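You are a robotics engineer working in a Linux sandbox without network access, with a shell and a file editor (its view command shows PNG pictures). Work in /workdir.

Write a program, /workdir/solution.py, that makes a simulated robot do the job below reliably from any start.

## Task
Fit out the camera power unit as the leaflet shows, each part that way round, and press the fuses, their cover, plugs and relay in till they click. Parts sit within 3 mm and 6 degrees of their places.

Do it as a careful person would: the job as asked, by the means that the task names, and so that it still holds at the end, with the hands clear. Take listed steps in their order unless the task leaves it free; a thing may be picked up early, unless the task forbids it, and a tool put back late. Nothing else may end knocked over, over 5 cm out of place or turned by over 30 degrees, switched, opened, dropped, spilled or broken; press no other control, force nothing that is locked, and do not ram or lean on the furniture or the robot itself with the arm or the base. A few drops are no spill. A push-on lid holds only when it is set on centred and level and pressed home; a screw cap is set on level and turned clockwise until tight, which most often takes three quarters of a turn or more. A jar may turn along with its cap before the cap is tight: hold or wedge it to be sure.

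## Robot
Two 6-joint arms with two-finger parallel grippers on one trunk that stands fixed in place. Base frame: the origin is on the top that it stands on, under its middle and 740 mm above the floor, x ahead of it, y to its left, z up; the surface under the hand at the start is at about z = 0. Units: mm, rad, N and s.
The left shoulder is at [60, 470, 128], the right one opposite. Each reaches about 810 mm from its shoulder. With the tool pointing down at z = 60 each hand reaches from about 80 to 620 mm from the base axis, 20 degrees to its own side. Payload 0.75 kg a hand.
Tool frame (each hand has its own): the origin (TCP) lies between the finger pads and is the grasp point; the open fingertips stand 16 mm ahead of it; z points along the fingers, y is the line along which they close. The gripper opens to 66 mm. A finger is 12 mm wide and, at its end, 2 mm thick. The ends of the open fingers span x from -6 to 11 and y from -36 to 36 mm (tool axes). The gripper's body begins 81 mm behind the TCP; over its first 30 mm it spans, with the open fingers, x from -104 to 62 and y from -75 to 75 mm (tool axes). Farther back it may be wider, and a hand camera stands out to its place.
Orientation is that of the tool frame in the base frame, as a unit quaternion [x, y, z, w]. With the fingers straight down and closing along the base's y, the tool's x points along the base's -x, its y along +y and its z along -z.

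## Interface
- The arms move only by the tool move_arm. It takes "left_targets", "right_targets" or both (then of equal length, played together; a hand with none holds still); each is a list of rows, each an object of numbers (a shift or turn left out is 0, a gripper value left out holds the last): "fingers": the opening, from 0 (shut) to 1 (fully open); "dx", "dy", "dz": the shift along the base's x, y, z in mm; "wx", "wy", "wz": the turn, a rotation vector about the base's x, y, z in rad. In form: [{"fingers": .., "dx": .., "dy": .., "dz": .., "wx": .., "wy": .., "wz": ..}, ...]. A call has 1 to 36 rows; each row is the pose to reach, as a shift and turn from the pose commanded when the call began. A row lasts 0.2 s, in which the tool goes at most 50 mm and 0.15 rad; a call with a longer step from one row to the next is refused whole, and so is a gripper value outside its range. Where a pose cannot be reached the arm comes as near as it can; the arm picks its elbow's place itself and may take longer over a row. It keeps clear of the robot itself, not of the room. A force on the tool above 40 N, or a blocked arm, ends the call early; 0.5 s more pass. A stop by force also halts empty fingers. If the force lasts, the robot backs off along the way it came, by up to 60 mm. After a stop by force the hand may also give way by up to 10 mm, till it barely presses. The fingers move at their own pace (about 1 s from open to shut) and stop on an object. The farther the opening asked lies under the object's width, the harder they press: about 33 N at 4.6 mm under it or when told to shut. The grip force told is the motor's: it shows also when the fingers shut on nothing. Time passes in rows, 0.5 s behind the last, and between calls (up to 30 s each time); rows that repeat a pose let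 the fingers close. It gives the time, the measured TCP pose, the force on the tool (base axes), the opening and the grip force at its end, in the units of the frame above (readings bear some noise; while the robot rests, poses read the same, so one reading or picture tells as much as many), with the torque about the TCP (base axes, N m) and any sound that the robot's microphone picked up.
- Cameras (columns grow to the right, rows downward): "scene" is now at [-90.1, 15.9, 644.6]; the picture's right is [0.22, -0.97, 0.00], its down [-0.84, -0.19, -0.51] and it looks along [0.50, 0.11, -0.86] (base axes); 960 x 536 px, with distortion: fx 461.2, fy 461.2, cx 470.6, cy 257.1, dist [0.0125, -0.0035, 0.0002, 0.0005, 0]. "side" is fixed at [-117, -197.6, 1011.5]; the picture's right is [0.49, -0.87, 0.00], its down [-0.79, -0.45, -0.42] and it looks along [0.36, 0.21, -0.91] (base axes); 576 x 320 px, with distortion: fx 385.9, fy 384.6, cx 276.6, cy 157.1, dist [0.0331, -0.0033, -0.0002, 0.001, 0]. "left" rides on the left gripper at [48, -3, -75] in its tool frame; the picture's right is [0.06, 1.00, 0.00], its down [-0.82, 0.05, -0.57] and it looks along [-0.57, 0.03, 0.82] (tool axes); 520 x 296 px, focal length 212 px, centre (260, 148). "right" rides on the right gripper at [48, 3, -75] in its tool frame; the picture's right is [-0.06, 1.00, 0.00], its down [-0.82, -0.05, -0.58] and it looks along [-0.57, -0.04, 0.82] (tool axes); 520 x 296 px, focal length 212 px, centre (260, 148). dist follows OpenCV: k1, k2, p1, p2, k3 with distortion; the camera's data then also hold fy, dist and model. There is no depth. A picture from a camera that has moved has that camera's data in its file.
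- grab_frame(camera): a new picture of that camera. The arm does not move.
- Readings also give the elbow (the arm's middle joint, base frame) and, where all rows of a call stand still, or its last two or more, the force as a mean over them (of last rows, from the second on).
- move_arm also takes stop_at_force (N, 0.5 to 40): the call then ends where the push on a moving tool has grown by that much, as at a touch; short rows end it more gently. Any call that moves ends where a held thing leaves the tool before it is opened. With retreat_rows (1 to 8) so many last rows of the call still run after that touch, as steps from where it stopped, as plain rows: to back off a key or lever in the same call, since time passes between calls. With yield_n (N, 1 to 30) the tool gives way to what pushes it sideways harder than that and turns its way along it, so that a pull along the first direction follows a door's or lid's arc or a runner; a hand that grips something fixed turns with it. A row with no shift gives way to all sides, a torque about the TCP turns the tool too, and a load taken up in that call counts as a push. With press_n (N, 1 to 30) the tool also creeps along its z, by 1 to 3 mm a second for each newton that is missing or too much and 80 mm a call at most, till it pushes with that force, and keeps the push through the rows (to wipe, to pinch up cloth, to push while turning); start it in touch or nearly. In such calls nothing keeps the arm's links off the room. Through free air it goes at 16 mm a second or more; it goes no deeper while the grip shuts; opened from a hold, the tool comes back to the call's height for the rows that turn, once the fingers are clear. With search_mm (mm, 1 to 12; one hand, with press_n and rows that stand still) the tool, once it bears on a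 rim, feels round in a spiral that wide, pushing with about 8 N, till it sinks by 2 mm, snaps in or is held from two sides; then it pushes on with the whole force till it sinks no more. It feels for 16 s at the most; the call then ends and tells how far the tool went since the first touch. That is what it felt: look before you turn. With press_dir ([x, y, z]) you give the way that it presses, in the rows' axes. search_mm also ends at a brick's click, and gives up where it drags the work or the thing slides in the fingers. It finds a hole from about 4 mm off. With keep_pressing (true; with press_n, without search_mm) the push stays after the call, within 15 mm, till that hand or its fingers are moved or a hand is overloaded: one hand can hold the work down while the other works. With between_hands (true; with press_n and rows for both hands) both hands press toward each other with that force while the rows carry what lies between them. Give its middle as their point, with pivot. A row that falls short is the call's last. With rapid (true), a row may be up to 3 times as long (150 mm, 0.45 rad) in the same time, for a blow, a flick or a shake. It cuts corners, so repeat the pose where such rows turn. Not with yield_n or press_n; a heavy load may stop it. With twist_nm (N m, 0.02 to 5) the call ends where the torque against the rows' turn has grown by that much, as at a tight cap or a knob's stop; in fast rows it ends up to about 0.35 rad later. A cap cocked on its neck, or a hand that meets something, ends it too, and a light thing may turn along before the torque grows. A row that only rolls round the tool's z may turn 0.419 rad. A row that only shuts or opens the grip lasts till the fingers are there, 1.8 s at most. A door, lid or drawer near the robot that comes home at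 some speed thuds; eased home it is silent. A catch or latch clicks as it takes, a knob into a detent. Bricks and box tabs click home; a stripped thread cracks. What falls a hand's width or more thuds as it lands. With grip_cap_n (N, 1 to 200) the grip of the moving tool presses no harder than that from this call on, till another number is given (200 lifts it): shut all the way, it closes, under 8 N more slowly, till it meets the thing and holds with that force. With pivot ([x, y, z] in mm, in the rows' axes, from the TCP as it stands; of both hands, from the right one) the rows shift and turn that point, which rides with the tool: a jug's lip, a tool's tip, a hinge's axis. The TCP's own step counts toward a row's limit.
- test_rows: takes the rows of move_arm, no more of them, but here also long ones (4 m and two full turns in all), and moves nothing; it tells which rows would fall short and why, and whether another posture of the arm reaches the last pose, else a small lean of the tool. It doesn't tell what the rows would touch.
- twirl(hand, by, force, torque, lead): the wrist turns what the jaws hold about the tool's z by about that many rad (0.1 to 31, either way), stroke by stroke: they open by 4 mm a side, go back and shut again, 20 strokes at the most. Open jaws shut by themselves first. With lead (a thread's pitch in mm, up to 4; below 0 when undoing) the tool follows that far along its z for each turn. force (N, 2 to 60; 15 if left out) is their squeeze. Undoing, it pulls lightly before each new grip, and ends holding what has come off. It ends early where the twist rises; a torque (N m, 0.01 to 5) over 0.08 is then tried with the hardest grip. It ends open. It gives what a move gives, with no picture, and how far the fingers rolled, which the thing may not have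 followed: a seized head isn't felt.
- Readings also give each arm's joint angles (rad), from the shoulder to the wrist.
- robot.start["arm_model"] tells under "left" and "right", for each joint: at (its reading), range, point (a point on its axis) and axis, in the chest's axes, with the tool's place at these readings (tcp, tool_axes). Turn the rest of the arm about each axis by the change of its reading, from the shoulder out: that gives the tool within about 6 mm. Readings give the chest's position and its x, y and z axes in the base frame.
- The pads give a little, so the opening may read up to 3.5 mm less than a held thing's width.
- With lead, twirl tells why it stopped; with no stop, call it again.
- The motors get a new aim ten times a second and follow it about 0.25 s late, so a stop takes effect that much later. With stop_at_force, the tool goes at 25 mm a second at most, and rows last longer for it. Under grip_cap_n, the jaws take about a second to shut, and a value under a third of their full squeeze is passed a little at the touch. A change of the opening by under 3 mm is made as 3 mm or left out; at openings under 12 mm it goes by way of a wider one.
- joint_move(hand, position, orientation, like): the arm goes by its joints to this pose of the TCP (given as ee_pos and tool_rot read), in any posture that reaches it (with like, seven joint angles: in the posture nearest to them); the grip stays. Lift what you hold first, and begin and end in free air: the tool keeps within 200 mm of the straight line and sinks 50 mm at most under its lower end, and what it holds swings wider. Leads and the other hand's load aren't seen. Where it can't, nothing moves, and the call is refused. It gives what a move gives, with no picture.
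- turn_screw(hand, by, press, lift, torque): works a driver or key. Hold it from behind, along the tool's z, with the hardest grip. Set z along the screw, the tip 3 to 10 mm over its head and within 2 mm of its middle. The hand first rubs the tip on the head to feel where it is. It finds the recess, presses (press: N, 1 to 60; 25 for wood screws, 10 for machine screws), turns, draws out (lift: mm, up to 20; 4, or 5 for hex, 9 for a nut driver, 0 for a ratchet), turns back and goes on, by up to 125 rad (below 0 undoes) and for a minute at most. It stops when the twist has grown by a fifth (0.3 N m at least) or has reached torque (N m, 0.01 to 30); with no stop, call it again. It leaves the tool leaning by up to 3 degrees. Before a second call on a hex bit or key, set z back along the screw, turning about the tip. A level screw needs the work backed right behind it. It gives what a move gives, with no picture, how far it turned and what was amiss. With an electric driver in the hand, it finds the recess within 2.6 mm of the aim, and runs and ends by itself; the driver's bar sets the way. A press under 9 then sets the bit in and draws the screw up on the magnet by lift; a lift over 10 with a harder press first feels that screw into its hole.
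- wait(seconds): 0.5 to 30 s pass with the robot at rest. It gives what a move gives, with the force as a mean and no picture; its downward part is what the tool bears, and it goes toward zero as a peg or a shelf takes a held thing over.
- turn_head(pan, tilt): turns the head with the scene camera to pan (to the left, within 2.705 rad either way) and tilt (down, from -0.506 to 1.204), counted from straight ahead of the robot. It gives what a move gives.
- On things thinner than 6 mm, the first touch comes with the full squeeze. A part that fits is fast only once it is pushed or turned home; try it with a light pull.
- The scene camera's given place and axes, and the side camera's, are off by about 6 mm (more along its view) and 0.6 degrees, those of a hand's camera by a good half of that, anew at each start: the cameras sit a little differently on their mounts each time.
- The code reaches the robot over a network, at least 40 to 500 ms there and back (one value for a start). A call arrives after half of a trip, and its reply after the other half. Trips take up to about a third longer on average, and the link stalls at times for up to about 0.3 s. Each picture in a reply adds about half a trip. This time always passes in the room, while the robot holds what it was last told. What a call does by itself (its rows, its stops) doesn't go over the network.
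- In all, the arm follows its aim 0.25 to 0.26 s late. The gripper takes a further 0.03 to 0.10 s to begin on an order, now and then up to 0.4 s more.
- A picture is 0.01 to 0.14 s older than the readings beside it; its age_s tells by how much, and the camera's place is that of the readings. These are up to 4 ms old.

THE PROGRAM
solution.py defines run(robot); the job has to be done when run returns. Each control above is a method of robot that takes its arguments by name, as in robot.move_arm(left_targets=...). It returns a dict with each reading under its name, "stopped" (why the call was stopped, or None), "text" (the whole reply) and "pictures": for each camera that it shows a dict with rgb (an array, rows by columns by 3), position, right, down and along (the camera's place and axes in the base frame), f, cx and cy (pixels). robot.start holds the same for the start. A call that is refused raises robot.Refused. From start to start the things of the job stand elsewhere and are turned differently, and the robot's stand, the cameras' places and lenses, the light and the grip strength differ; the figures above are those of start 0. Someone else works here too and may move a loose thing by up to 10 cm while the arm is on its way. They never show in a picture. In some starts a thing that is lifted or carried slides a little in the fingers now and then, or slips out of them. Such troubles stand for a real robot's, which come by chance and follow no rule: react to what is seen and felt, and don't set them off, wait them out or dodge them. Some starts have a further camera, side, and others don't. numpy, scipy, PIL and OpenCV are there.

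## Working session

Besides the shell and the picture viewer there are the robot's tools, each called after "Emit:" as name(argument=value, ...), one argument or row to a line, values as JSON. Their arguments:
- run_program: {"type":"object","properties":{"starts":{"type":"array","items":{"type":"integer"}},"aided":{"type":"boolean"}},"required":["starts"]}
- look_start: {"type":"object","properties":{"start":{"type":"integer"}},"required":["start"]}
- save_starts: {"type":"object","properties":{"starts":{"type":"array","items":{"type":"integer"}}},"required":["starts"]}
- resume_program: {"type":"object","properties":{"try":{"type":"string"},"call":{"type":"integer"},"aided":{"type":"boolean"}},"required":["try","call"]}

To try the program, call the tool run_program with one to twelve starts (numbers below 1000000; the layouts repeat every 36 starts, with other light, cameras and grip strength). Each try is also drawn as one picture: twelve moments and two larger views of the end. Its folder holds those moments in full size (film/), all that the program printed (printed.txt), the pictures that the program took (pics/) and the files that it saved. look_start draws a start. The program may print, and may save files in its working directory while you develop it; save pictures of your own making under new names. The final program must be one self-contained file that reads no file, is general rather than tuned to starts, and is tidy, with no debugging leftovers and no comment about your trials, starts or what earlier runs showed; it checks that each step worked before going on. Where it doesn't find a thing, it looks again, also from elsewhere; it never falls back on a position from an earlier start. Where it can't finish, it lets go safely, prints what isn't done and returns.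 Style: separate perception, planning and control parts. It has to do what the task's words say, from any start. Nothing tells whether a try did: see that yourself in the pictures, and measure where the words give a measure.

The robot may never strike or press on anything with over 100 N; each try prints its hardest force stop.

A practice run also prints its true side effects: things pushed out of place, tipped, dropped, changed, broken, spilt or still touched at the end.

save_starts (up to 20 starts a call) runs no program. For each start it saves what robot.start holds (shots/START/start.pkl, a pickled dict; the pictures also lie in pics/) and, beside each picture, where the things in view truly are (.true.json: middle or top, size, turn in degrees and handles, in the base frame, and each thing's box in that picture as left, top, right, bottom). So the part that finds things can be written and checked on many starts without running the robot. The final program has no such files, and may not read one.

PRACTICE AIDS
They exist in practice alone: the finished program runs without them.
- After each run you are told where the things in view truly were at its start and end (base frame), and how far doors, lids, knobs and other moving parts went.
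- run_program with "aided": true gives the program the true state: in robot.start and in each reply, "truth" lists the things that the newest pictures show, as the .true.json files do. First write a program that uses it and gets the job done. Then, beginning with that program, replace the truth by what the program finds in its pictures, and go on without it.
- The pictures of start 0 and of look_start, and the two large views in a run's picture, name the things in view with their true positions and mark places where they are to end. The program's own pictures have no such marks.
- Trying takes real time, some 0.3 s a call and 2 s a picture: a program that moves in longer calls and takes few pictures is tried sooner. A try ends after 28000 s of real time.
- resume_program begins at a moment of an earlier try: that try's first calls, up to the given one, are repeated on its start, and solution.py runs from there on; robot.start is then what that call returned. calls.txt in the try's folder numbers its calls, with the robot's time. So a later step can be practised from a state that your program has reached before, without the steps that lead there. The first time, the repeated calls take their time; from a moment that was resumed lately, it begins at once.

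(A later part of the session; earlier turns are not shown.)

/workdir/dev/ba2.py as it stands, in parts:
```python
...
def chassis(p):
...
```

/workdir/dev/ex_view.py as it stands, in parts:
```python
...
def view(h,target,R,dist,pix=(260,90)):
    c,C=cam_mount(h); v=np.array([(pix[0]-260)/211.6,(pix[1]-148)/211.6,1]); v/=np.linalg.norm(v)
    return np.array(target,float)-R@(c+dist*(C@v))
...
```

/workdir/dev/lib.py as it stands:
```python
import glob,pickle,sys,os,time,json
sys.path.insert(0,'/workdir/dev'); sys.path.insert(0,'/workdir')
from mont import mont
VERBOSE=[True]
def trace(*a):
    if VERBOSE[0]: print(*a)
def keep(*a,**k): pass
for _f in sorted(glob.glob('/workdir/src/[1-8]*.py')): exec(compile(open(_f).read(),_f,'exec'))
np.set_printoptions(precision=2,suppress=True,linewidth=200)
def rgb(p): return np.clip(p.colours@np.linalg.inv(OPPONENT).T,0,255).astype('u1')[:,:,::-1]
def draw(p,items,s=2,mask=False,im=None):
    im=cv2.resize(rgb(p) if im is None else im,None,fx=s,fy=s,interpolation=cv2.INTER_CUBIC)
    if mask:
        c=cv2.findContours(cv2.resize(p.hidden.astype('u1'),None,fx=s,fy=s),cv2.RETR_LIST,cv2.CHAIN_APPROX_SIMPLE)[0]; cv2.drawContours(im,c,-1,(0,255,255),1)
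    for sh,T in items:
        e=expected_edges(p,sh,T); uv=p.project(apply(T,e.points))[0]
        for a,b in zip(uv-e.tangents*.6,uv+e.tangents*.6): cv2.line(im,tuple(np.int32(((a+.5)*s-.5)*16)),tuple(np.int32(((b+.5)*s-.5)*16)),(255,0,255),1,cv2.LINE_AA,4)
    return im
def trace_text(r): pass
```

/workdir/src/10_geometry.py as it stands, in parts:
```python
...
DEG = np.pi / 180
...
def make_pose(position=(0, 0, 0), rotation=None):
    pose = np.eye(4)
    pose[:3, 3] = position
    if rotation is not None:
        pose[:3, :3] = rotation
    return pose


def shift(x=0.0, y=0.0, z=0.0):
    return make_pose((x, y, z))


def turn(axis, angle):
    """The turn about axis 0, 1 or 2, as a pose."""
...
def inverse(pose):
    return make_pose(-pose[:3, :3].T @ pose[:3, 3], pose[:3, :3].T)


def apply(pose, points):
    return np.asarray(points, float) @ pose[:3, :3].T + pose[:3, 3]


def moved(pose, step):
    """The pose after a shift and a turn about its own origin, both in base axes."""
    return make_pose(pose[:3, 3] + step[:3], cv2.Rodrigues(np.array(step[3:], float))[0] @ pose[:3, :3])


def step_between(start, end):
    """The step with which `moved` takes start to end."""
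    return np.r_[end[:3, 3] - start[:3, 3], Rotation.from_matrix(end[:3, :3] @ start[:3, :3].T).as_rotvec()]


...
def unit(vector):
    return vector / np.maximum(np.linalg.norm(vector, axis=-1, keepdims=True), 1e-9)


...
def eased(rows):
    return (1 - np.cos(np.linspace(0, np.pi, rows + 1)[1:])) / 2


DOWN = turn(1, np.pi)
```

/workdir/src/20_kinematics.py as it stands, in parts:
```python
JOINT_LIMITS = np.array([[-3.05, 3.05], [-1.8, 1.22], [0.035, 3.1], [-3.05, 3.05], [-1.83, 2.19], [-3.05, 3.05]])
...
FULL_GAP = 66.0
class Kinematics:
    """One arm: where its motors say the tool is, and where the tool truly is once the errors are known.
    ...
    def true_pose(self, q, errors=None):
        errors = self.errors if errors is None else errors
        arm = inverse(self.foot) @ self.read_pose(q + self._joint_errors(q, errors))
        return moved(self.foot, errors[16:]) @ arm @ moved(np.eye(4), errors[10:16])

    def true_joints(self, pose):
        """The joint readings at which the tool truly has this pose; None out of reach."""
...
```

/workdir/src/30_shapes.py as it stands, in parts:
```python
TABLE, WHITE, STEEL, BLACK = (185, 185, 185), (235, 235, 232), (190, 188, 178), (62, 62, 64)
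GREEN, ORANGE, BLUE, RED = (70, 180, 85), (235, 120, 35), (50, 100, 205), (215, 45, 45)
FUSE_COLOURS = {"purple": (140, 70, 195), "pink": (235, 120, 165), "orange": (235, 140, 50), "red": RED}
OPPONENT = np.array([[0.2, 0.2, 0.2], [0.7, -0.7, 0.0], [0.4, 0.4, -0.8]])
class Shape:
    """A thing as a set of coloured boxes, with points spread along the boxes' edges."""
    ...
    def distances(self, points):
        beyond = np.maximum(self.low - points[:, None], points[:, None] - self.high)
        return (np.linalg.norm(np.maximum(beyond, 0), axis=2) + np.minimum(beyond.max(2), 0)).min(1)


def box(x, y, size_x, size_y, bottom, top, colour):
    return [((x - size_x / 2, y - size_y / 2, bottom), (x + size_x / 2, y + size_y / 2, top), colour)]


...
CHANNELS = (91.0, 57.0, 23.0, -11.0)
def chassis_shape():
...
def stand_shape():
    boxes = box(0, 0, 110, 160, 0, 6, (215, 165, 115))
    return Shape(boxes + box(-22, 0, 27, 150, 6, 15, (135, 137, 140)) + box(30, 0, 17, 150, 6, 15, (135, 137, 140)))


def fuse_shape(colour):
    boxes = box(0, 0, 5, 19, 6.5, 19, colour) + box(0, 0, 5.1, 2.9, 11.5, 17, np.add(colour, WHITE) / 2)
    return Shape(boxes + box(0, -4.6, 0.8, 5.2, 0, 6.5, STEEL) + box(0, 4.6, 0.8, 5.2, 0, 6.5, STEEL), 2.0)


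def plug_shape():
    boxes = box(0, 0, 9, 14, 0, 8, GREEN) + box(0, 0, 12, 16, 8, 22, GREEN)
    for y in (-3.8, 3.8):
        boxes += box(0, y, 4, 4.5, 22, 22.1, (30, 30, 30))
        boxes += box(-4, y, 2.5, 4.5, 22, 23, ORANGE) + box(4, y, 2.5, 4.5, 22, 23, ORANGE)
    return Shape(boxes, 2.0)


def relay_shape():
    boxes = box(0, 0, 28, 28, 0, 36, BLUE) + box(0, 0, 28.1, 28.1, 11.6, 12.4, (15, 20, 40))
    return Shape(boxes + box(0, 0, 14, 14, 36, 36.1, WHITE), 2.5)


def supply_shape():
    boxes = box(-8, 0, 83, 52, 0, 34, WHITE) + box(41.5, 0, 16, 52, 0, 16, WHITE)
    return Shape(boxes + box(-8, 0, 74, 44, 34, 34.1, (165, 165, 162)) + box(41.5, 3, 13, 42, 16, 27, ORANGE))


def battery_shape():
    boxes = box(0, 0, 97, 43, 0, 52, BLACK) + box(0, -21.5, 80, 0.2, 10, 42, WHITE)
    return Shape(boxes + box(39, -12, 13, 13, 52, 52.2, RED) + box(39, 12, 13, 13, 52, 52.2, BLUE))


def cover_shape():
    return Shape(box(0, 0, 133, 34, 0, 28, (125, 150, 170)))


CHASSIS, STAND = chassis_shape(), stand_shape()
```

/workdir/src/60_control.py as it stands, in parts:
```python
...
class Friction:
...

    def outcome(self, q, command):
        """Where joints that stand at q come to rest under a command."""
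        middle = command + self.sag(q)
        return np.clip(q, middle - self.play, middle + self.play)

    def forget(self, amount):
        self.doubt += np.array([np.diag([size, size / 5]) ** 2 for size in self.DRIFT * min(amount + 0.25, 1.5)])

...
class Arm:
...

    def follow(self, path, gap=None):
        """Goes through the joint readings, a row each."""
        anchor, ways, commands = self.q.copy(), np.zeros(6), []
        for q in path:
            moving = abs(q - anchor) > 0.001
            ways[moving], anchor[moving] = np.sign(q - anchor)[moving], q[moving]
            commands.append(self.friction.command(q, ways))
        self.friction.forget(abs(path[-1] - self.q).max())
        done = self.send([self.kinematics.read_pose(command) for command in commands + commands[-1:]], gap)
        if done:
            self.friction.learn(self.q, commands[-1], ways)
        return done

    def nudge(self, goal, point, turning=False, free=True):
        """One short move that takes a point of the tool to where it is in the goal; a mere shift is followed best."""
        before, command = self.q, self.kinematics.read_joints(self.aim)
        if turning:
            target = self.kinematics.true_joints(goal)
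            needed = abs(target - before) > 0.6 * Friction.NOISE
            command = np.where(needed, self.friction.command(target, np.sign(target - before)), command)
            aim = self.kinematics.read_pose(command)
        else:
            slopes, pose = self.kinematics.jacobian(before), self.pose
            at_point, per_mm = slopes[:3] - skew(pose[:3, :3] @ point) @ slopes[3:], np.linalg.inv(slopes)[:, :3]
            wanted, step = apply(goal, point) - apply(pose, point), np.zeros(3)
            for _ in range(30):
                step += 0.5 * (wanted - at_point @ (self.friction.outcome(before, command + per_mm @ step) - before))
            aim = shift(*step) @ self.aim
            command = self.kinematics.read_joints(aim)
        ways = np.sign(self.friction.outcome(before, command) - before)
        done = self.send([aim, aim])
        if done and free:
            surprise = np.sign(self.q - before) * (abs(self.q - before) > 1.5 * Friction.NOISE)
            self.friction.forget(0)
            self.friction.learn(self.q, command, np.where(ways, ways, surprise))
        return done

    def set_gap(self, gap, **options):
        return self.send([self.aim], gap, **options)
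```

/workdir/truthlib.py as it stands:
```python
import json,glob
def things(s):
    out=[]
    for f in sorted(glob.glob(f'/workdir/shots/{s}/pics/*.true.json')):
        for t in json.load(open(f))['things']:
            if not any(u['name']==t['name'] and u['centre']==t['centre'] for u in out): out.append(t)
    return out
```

```bash
cd /workdir && python3 - <<'E'
s=open('src/60_control.py').read()
a=s.index('    def nudge('); b=s.index('    def set_gap(')
s=s[:a]+'''    def move(self, goal, speed=12.0, **options):
        """A short straight move; speed is per row."""
        path = straight_path(self.kinematics, self.pose, goal, speed)
        return path is not None and self.follow(path, **options)

'''+s[b:]
a=s.index('    def outcome('); b=s.index('    def forget(')
s=s[:a]+s[b:]
s=s.replace('''    def follow(self, path, gap=None):
        """Goes through the joint readings, a row each."""''','''    def follow(self, path, gap=None, free=True):
        """Goes through the joint readings, a row each; a move through free air tells more about the friction."""''')
s=s.replace('''        if done:
            self.friction.learn''','''        if done and free:
            self.friction.learn''')
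open('src/60_control.py','w').write(s)

s=open('src/30_shapes.py').read()
s=s.replace('''CHASSIS, STAND = chassis_shape(), stand_shape()
''','''CHASSIS, STAND = chassis_shape(), stand_shape()
LEAFLET = Shape(box(60, 0, 120, 420, 0, 282, WHITE))
LEAFLET_LEAN = turn(1, 20 * DEG)
KIT_BOARD = Shape(box(0, 0, 160, 170, 0, 8, WOOD) + box(0, 0, 140, 150, 8, 30, (120, 100, 80)))
''').replace("(215, 165, 115))\n","WOOD)\n").replace("FUSE_COLOURS = {","WOOD = (215, 165, 115)\nFUSE_COLOURS = {")
s+='''

@dataclass(eq=False)
class Kind:
    """A kind of part. It stands on z = 0 of its own frame, and the first box of its shape is what is gripped."""
    name: str
    shape: Shape
    ways_round: int
    grip_depth: float
    rim: float
    entry: float
    click_force: float = 0.0

    @property
    def small(self):
        return self.shape.size.max() < 50


@dataclass(eq=False)
class Thing:
    shape: Shape
    pose: np.ndarray = None
    doubt: float = 0.0


@dataclass(eq=False)
class Part(Thing):
    kind: Kind = None
    seat: np.ndarray = None
    seated: bool = False
    done: bool = False


def parts_in_order():
    """The leaflet's steps: each part with its seat in the chassis.

    A kind's rim is how far above its seat a part first meets the chassis, and its entry how far
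    above its seat it may be let go.
    """
    def part(kind, x, y, z, degrees):
        return Part(kind.shape, kind=kind, seat=shift(x, y, z) @ turn(2, degrees * DEG))

    plug = Kind("plug", plug_shape(), 2, 10.5, 8.0, 4.0, 25.0)
    fuses = [Kind(f"{name} fuse", fuse_shape(colour), 2, 7.0, 10.0, 2.0, 25.0) for name, colour in FUSE_COLOURS.items()]
    return [part(Kind("supply", supply_shape(), 1, 18.0, 8.0, 0.0), 56.1, 60, 8, 90),
            part(Kind("battery", battery_shape(), 1, 22.0, 8.0, 0.0), 56.1, -60, 8, -90),
            *(part(fuse, -16, y, 12.6, 90) for fuse, y in zip(fuses, CHANNELS)),
            part(Kind("fuse cover", cover_shape(), 2, 14.0, 12.1, 4.0, 25.0), -16, 40, 10.5, 90),
            *(part(plug, -66, y, 12.6, 0) for y in CHANNELS),
            part(Kind("relay", relay_shape(), 4, 18.0, 8.3, 4.0, 25.0), -30, -76, 14.1, 0)]
'''
s=s.replace("boxes = box(0, 0, 9, 14, 0, 8, GREEN) + box(0, 0, 12, 16, 8, 22, GREEN)","boxes = box(0, 0, 12, 16, 8, 22, GREEN) + box(0, 0, 9, 14, 0, 8, GREEN)")
open('src/30_shapes.py','w').write(s)
E
cat > src/50_planning.py <<'E'


# ======================================================================================
# Planning
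# ======================================================================================

FINGER_SECTIONS = np.array([[0.0, -1.4, 8.6, 1.5], [3.0, -2.5, 9.2, 2.0], [35.6, -14.5, 15.3, 17.6],
                            [51.6, -20.0, 22.0, 24.0], [70.6, -27.0, 30.0, 36.0], [96.6, -27.0, 30.0, 42.0]])
TIP_CORNERS = np.array([[-1.4, 0.0, 15.2], [8.6, 0.0, 15.8]])
TIP = TIP_CORNERS.mean(0)


def finger_balls():
    """Balls (x, y, z, radius) that cover a finger, with y counted from its pad."""
    balls = []
    for back in (0, 3, 6, 9.5, 14, 19, 25, 33, 43, 55, 68, 83):
        low, high, thick = (np.interp(back, FINGER_SECTIONS[:, 0], column) for column in FINGER_SECTIONS.T[1:])
        balls += [(x, y, 15.6 - back, 0.06 * back) for x in np.linspace(low, high, 3) for y in (0, thick)]
    return np.array(balls)


def housing_balls():
    balls = [(0, 0, z, 38) for z in (-135, -165, -200)]
    for low, high in (((-22, -75, -111), (22, 75, -81)), ((-104, -21, -135), (-60, 21, -92)), ((26, -18, -100), (62, 18, -66))):
        axes = [np.linspace(start, end, int((end - start) / 19) + 2) for start, end in zip(low, high)]
        balls += [(*point, 4) for point in np.stack(np.meshgrid(*axes), -1).reshape(-1, 3)]
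    return np.array(balls)


FINGER_BALLS, HOUSING_BALLS = finger_balls(), housing_balls()


def hand_balls(gap):
    fingers = FINGER_BALLS + [0, gap / 2, 0, 0]
    return np.vstack([fingers, fingers * [1, -1, 1, 1], HOUSING_BALLS])


def load_balls(shape, grip):
    """Balls that cover a held part, in the tool's frame."""
    axes = [np.linspace(low, high, int((high - low) / 14) + 2) for low, high in shape.bounds.T]
    points = apply(inverse(grip), np.stack(np.meshgrid(*axes), -1).reshape(-1, 3))
    return np.c_[points, np.ones(len(points))]


def fixtures():
    """The robot's post and the feet of its arms."""
    post = Shape(box(0, 0, 96, 96, 0, 30, BLACK) + box(0, 0, 66, 66, 30, 800, BLACK))
    foot = Shape(box(0, 0, 205, 120, 0, 22, BLACK) + box(0, 0, 120, 205, 0, 22, BLACK) + box(0, 0, 165, 165, 0, 22, BLACK)
                 + box(-30, 0, 180, 110, 22, 85, BLACK))
    return [Thing(post, np.eye(4)), Thing(foot, shift(60, 470)), Thing(foot, shift(60, -470))]


def clearances(things, points, radii):
    """How far each ball keeps off the things, up to 30 mm."""
    least = np.full(len(points), 30.0)
    low, high = points.min(0) - 80, points.max(0) + 80
    for thing in things:
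        corners = apply(thing.pose, thing.shape.corners)
        if np.all(corners.max(0) > low) and np.all(corners.min(0) < high):
            local, bounds = apply(inverse(thing.pose), points), thing.shape.bounds
            near = np.flatnonzero(np.maximum(bounds[0] - local, local - bounds[1]).max(1) - radii < 30 + thing.doubt)
            least[near] = np.minimum(least[near], thing.shape.distances(local[near]) - radii[near] - thing.doubt)
    return least


def strain(q):
    """A cost of a posture: it grows toward the joints' limits and a straight wrist or elbow, and is infinite beyond."""
    if q is None or q[4] < 0.25 or q[2] < 0.5 or np.any(abs(q - JOINT_LIMITS.mean(1)) > np.ptp(JOINT_LIMITS, axis=1) / 2 - 0.05):
        return np.inf
    return 3 * max(0, 0.7 - q[4]) + 2 * max(0, 0.9 - q[2]) + 2 * max(0, q[2] - 2.6) + 2 * max(0, abs(q[5]) - 2.7)


def straight_path(kinematics, start, end, speed):
    """The joint readings along a straight move that starts and ends slowly; None where the arm can't follow."""
    step = step_between(start, end)
    rows = int(1.5 * max(np.linalg.norm(step[:3]), 300 * np.linalg.norm(step[3:])) / speed) + 1
    path = [kinematics.true_joints(moved(start, step * share)) for share in eased(rows)]
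    if any(q is None for q in path) or (rows > 1 and abs(np.diff(path, axis=0)).max() > 0.6):
        return None
    return path


class Planner:
    """Finds postures and ways for one arm among the things on the table."""

    def __init__(self, kinematics, things):
        self.kinematics, self.things = kinematics, things

    def clearance(self, path, balls, skip=()):
        """For each posture, how far the arm and these balls on its tool keep off the things, the table and itself."""
        things = [thing for thing in self.things if thing.pose is not None and thing not in skip]
        points, own = [], []
        for q in path:
            frames = self.kinematics.frames(q)
            shoulder, elbow, wrist = frames[1][:3, 3], frames[2][:3, 3], frames[3][:3, 3]
            hand = apply(self.kinematics.true_pose(q), balls[:, :3])
            points.append(np.vstack([hand, np.linspace(elbow, wrist, 7), np.linspace(elbow, shoulder, 7)[1:4]]))
            upper_arm = np.linspace(elbow, shoulder, 8)[2:]
            own.append((np.linalg.norm(hand[:, None] - upper_arm, axis=2).min(1) - balls[:, 3]).min() - 48)
        points, radii = np.vstack(points), np.tile(np.r_[balls[:, 3], 45, np.full(9, 34)], len(path))
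        least = np.minimum(clearances(things, points, radii), np.where(radii < 0.7, points[:, 2] + 4, points[:, 2] - radii))
        return np.minimum(least.reshape(len(path), -1).min(1), own)

    def posture(self, pose):
        q = self.kinematics.true_joints(pose)
        return q if strain(q) < np.inf else None

    def room_at(self, poses, gap, skip=()):
        """The least clearance of the hand at these poses; minus infinity where one is out of reach."""
        path = [self.posture(pose) for pose in poses]
        return -np.inf if any(q is None for q in path) else self.clearance(path, hand_balls(gap), skip).min()

    def _swing(self, start, end, speed):
        """From joints to joints, without sinking under the heights at the ends."""
        ends = self.kinematics.true_pose(start), self.kinematics.true_pose(end)
        rows = int(1.5 * max(np.linalg.norm(ends[1][:3, 3] - ends[0][:3, 3]), 300 * abs(end - start).max()) / speed) + 1
        path = []
        for share in eased(rows):
            q = start + (end - start) * share
            pose = self.kinematics.true_pose(q)
            level = self.posture(shift(z=ends[0][2, 3] * (1 - share) + ends[1][2, 3] * share - pose[2, 3]) @ pose)
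            path.append(q if level is None or abs(level - q).max() > 0.5 else level)
        return path

    def _ways(self, start, goal, speed):
        ends = self.kinematics.true_pose(start), self.kinematics.true_pose(goal)
        middle = (start + goal) / 2
        vias = [None] + [np.r_[middle[0], shoulder, elbow, 0, 1.5, middle[5]] for shoulder, elbow in ((-0.1, 1.7), (-0.2, 1.3), (0.2, 1.1))]
        for via in vias:
            for height in (0, 50, 70, 90, 115, 150, 200, 260):
                tops = [shift(z=max(0, height - pose[2, 3])) @ pose for pose in ends]
                up = straight_path(self.kinematics, ends[0], tops[0], 0.7 * speed)
                down = straight_path(self.kinematics, tops[1], ends[1], 0.6 * speed)
                over = self.posture(tops[1])
                if up is not None and down is not None and over is not None:
                    stops = [up[-1], over] if via is None else [up[-1], via, over]
                    yield up + [q for pair in zip(stops, stops[1:]) for q in self._swing(*pair, speed)] + down

    def route(self, start, pose, balls, margin, speed, skip=()):
        """The lowest way to a pose that keeps the margin, but for near its ends; None if there is none."""
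        goal = self.posture(pose)
        if goal is None:
            return None
        at_ends = self.clearance([start, goal], balls, skip)
        for path in self._ways(start, goal, speed):
            fine = [q for before, after in zip([start] + path, path) for q in ((before + after) / 2, after)]
            tips = np.array([self.kinematics.true_pose(q)[:3, 3] for q in [start] + fine])
            gone = np.cumsum(np.linalg.norm(np.diff(tips, axis=0), axis=1))
            needed = np.minimum(np.minimum(at_ends[0] + 0.1 * gone, at_ends[1] + 0.1 * (gone[-1] - gone)) - 1.5, margin)
            if all(np.all(self.clearance(fine[first::4], balls, skip) >= needed[first::4]) for first in range(min(4, len(fine)))):
                return path
        return None

    def views(self, point, distance, tilts=(-10, 0, 15), margin=14.0, skip=()):
        """Poses from which the camera sees a point past the fingers, with their joint readings."""
        mount = self.kinematics.mount
        sight = mount[:3, 3] + mount[:3, :3] @ unit(np.array([0, -0.08, 1.0])) * distance
        things = [thing for thing in self.things if thing.pose is not None and thing not in skip]
        found = []
        for yaw in np.arange(12) * 30 * DEG:
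            for tilt in tilts:
                pose = shift(*point) @ turn(2, yaw) @ turn(1, tilt * DEG) @ DOWN @ shift(*-sight)
                q = self.posture(pose)
                if q is not None and self.clearance([q], hand_balls(FULL_GAP))[0] > margin:
                    ray = np.linspace(point, apply(pose, mount[:3, 3]), 16)[1:]
                    found.append(View(pose, q, unit(ray[-1] - point), min(0, clearances(things, ray, np.full(15, 8.0)).min())))
        return found


@dataclass
class View:
    pose: np.ndarray
    q: np.ndarray
    toward: np.ndarray
    blocked: float


def best_view(views, q, earlier=()):
    """A view with nothing in the way, near the present posture and from another side than the earlier ones."""
    def cost(view):
        alike = max((view.toward @ toward for toward in earlier), default=0.0)
        return strain(view.q) - 0.3 * view.blocked + 0.4 * abs(view.q - q).max() + 12 * max(0, alike - 0.72)
    return min(views, key=cost, default=None)


def spread_views(views, q, count):
    """So many views that differ most in their joints, in an order that keeps the ways short."""
    weights = np.array([3.0, 2.5, 2.5, 1.0, 1.3, 0.6])
    chosen = [min(views, key=lambda view: abs(view.q - q).max())]
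    while len(chosen) < min(count, len(views)):
        chosen.append(max(views, key=lambda view: min(np.linalg.norm((view.q - other.q) * weights) for other in chosen)
                          - strain(view.q)))
    order = [chosen.pop(0)]
    while chosen:
        order.append(chosen.pop(int(np.argmin([abs(view.q - order[-1].q).max() for view in chosen]))))
    return order
E
cat > src/52_grips.py <<'E'


@dataclass
class Grip:
    """A way to hold a part: the tool's pose in the part's frame, and the width between the pads."""
    pose: np.ndarray
    width: float
    depth: float
    cost: float
    fitting: bool


def grips_on(kind, pose):
    """The ways to hold a part that lies like this; with the fitting ones it can be put into its seat."""
    low, high = kind.shape.low[0], kind.shape.high[0]
    centre = (low + high) / 2 if kind.small else kind.shape.centre
    upward = int(abs(pose[2, :3]).argmax())
    up = np.eye(3)[upward] * np.sign(pose[2, upward])
    grips = []
    for across in (axis for axis in range(3) if axis != upward and kind.shape.size[axis] < FULL_GAP - 8):
        width = kind.shape.size[across]
        for closing in (np.eye(3)[across], -np.eye(3)[across]):
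            along = np.cross(closing, up)
            length, height = abs(along) @ (high - low), abs(up) @ (high - low)
            frame = make_pose(np.where(closing, kind.shape.centre, centre), np.c_[along, closing, up])
            awkward = 0.0 if across == 1 else 1.0 if across == 0 else 2.0 + 20 / height
            full = min(kind.grip_depth, height - 0.3)
            for depth in (full, 0.65 * full):
                tilts = [(tilt, -0.5 * depth * np.tan(tilt * DEG), up[2] > 0) for tilt in (0, -15, 15, -30, 30, 40)]
                if along[2] < 0:
                    tilts += [(tilt, max(-length / 2 + 3.5, -length / 2 + 0.35 * depth), True) for tilt in (-50, -44)]
                for tilt, forward, fitting in tilts:
                    tool = turn(1, tilt * DEG) @ DOWN
                    corners = apply(tool, TIP_CORNERS)
                    lowest = corners[corners[:, 2].argmin()]
                    anchor = lowest[0] if tilt < -40 else corners[:, 0].mean()
                    tool = shift(forward - anchor, 0, height / 2 - depth - lowest[2]) @ tool
                    lean = 0.1 * (tilt + 50) if tilt < -40 else abs(tilt) / 25
                    grips.append(Grip(frame @ tool, width, depth, awkward + lean + 2 * (depth < full), fitting))
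    return sorted(grips, key=lambda grip: grip.cost)


def opening_for(planner, part, pose, grip):
    """The widest useful opening with which the hand comes down over the part unhindered, and its clearance."""
    tool = pose @ grip.pose
    best = (-np.inf, 0.0)
    for slack in (7.0, 4.0, 2.5):
        gap = min(grip.width + 2 * slack, FULL_GAP)
        room = planner.room_at([tool, shift(z=grip.depth + 8) @ tool], gap, [part])
        best = max(best, (min(room, 1.5), gap))
        if room > 1.5 or room < -6:
            break
    return best[::-1]


def seats_of(part, chassis):
    return [chassis @ part.seat @ turn(2, 2 * np.pi * way / part.kind.ways_round) for way in range(part.kind.ways_round)]


def best_seat(planner, part, chassis, grip):
    """Which way round a part held like this goes into its seat best, and the cost of that."""
    options = []
    for way, seat in enumerate(seats_of(part, chassis)):
        tool = seat @ grip.pose
        poses = [shift(z=height) @ tool for height in (part.kind.entry, part.kind.rim + 20)]
        room = planner.room_at(poses, min(grip.width + 8, FULL_GAP), [part])
        if room > -0.5:
            options.append((strain(planner.posture(poses[0])) + max(0, 1 - room / 2), way))
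    return min(options, default=(np.inf, None))[::-1]


@dataclass
class Move:
    """One handling of a part: into its seat, or, where it has a place, onto the table."""
    side: str
    grip: Grip
    gap: float
    cost: float
    place: np.ndarray = None


def picks(planner, side, part, pose, fitting):
    """The moves that can begin on a part at this pose, about the cheapest first."""
    for grip in grips_on(part.kind, pose):
        q = planner.posture(pose @ grip.pose)
        if q is not None and (grip.fitting or not fitting):
            gap, room = opening_for(planner, part, pose, grip)
            if room > -2.5:
                yield Move(side, grip, gap, grip.cost + strain(q) + 2 * (1.5 - room) + max(0, 14 + grip.width - gap) / 8)


def fitting_move(planner, part, pose, chassis):
    """The best way for the left hand to take the part from this pose straight into its seat."""
    best = None
    for move in picks(planner, "left", part, pose, True):
        if best is not None and move.grip.cost >= best.cost:
            break
        move.cost += best_seat(planner, part, chassis, move.grip)[1]
        if move.cost < (np.inf if best is None else best.cost):
            best = move
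    return best


def resting(shape, rotation):
    """The pose of a thing that rests on the table over the origin, turned like this."""
    pose = rotation @ shift(*-shape.centre)
    return shift(z=-apply(pose, shape.corners)[:, 2].min()) @ pose


def free_spots(things, part, chassis):
    """Places on the table with room round them, those near the chassis and between the arms first."""
    things = [thing for thing in things if thing.pose is not None and thing is not part]
    spots = np.mgrid[120:441:20, -220:421:20, 5:6].reshape(3, -1).T.astype(float)
    reach = np.linalg.norm(part.shape.size) / 2
    spots = spots[clearances(things, spots, np.full(len(spots), reach)) > 18]
    return spots[np.argsort(np.linalg.norm(spots - (chassis[:3, 3] + [-60, -90, 0]), axis=1))] * [1, 1, 0]


def staging_move(planners, part, chassis):
    """A move that lays the part down where the left hand can take it for its seat, or at least can take it."""
    moves = [move for side, planner in planners.items() for move in picks(planner, side, part, part.pose, False)]
    moves = sorted((move for move in moves if move.grip.cost < 8), key=lambda move: move.cost)[:6]
    upward = int(abs(part.pose[2, :3]).argmax())
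    up = np.eye(3)[upward] * np.sign(part.pose[2, upward])
    flat = resting(part.shape, make_pose(rotation=Rotation.align_vectors([[0, 0, 1]], [up])[0].as_matrix()))
    spots, left = free_spots(planners["left"].things, part, chassis), planners["left"]
    for final in (True, False):
        best, found = None, 0
        for rank, spot in enumerate(spots):
            for yaw in np.arange(12) * 30 * DEG:
                place = shift(*spot) @ turn(2, yaw) @ flat
                able = [move for move in moves if (final or move.side == "right")
                        and planners[move.side].posture(place @ move.grip.pose) is not None]
                if not able:
                    continue
                onward = fitting_move(left, part, place, chassis) if final else next(picks(left, "left", part, place, False), None)
                for move in able if onward else ():
                    planner = planners[move.side]
                    cost = move.cost + onward.cost + strain(planner.posture(place @ move.grip.pose)) + 0.01 * rank
                    if (best is None or cost < best.cost) and opening_for(planner, part, place, move.grip)[1] >= 1.5:
                        best, found = Move(move.side, move.grip, move.gap, cost, place), found + 1
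            if best is not None and best.cost - moves[0].cost < 1.0 + 0.05 * rank:
                break
        if best is not None:
            return best
    return None
E
cat > dev/truthworld.py <<'E'
def truth_world(T,parts):
    """dev only: things from the truth list"""
    names={'supply':'supply module','battery':'backup battery','plug':'output plug','relay':'blue relay'}
    things=fixtures(); left=list(T); out={}
    for t in T:
        c=t['centre']; y=t['yaw']*DEG
        if t['name']=='power unit chassis': out['chassis']=Thing(CHASSIS,shift(c[0],c[1])@turn(2,y+np.pi/2)); things.append(out['chassis'])
        if t['name']=='fuse stand': out['stand']=Thing(STAND,shift(c[0],c[1])@turn(2,y+np.pi/2),0.5); things.append(out['stand'])
        if t['name']=='leaflet': things.append(Thing(LEAFLET,shift(c[0],c[1])@turn(2,y+np.pi/2)@shift(-96)@LEAFLET_LEAN,3)); out['leaflet']=things[-1]
        if t['name']=='sensor board': things.append(Thing(KIT_BOARD,shift(c[0]+42,c[1]-44),3))
    if 'leaflet' not in out: things.append(Thing(LEAFLET,shift(490,120)@LEAFLET_LEAN,3))
    things.append(Thing(Shape(box(300,50,1500,100,0,900,WHITE)),shift(0,out['chassis'].pose[1,3]+485)))
    for p in parts:
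        t=next((t for t in left if t['name']==names.get(p.kind.name,p.kind.name)),None)
        if t is None: continue
        left.remove(t); c=t['centre']
        R=turn(2,t['yaw']*DEG)@(turn(1,t['tilt']*DEG) if p.kind.small else np.eye(4))
        p.pose=shift(*c)@R@shift(*-p.shape.centre); p.doubt=1
    return things+parts,out
E
cat > dev/t2.py <<'E'
from lib import *
exec(open('dev/truthworld.py').read())
from truthlib import things as TT
for s in map(int,sys.argv[1:]):
    parts=parts_in_order(); things,o=truth_world(TT(s),parts); ch=o['chassis'].pose
    P={h:Planner(Kinematics(h),things) for h in('left','right')}; out=[]; t0=time.time()
    for p in parts:
        txt=''
        for hop in range(3):
            m=fitting_move(P['left'],p,p.pose,ch)
            if m is not None and m.cost<(3 if hop==0 else 99): txt+='F%.1f'%m.cost; break
            m2=staging_move(P,p,ch)
            if m2 is None: txt+='FAIL' if m is None else 'F%.1f'%m.cost; break
            txt+='%s%.1f(%d,%d)'%(m2.side[0],m2.cost,*m2.place[:2,3]); p.pose=m2.place
        out.append(p.kind.name[:3]+':'+txt); p.pose=ch@p.seat; p.doubt=0
    print(s,'%.0fs'%(time.time()-t0),' '.join(out))
E
python3 dev/t2.py 0 1 5
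```

```text
0 10s sup:F0.0 bat:F0.0 pur:r0.8(189,100)F0.4 pin:l0.7(188,95)F0.7 ora:r0.9(168,75)F0.8 red:r1.0(168,75)F0.9 fus:F0.0 plu:l0.9(170,-85)F0.6 plu:r4.3(170,-85)F0.6 plu:l1.4(170,-85)F0.6 plu:r0.6(170,-85)F0.6 rel:l0.6(141,20)F0.6
1 7s sup:F0.0 bat:F0.0 pur:r0.4(188,15)F0.4 pin:r1.9(188,15)F0.7 ora:r0.8(188,15)F0.8 red:r0.9(188,15)F0.9 fus:F0.0 plu:r0.6(150,-5)F0.6 plu:r0.6(150,-5)F0.6 plu:r0.6(150,-5)F0.6 plu:r0.6(150,-5)F0.6 rel:FAILTraceback (most recent call last):
  File "/workdir/dev/t2.py", line 5, in <module>
    parts=parts_in_order(); things,o=truth_world(TT(s),parts); ch=o['chassis'].pose
                                     ~~~~~~~~~~~^^^^^^^^^^^^^
  File "<string>", line 12, in truth_world
KeyError: 'chassis'
```

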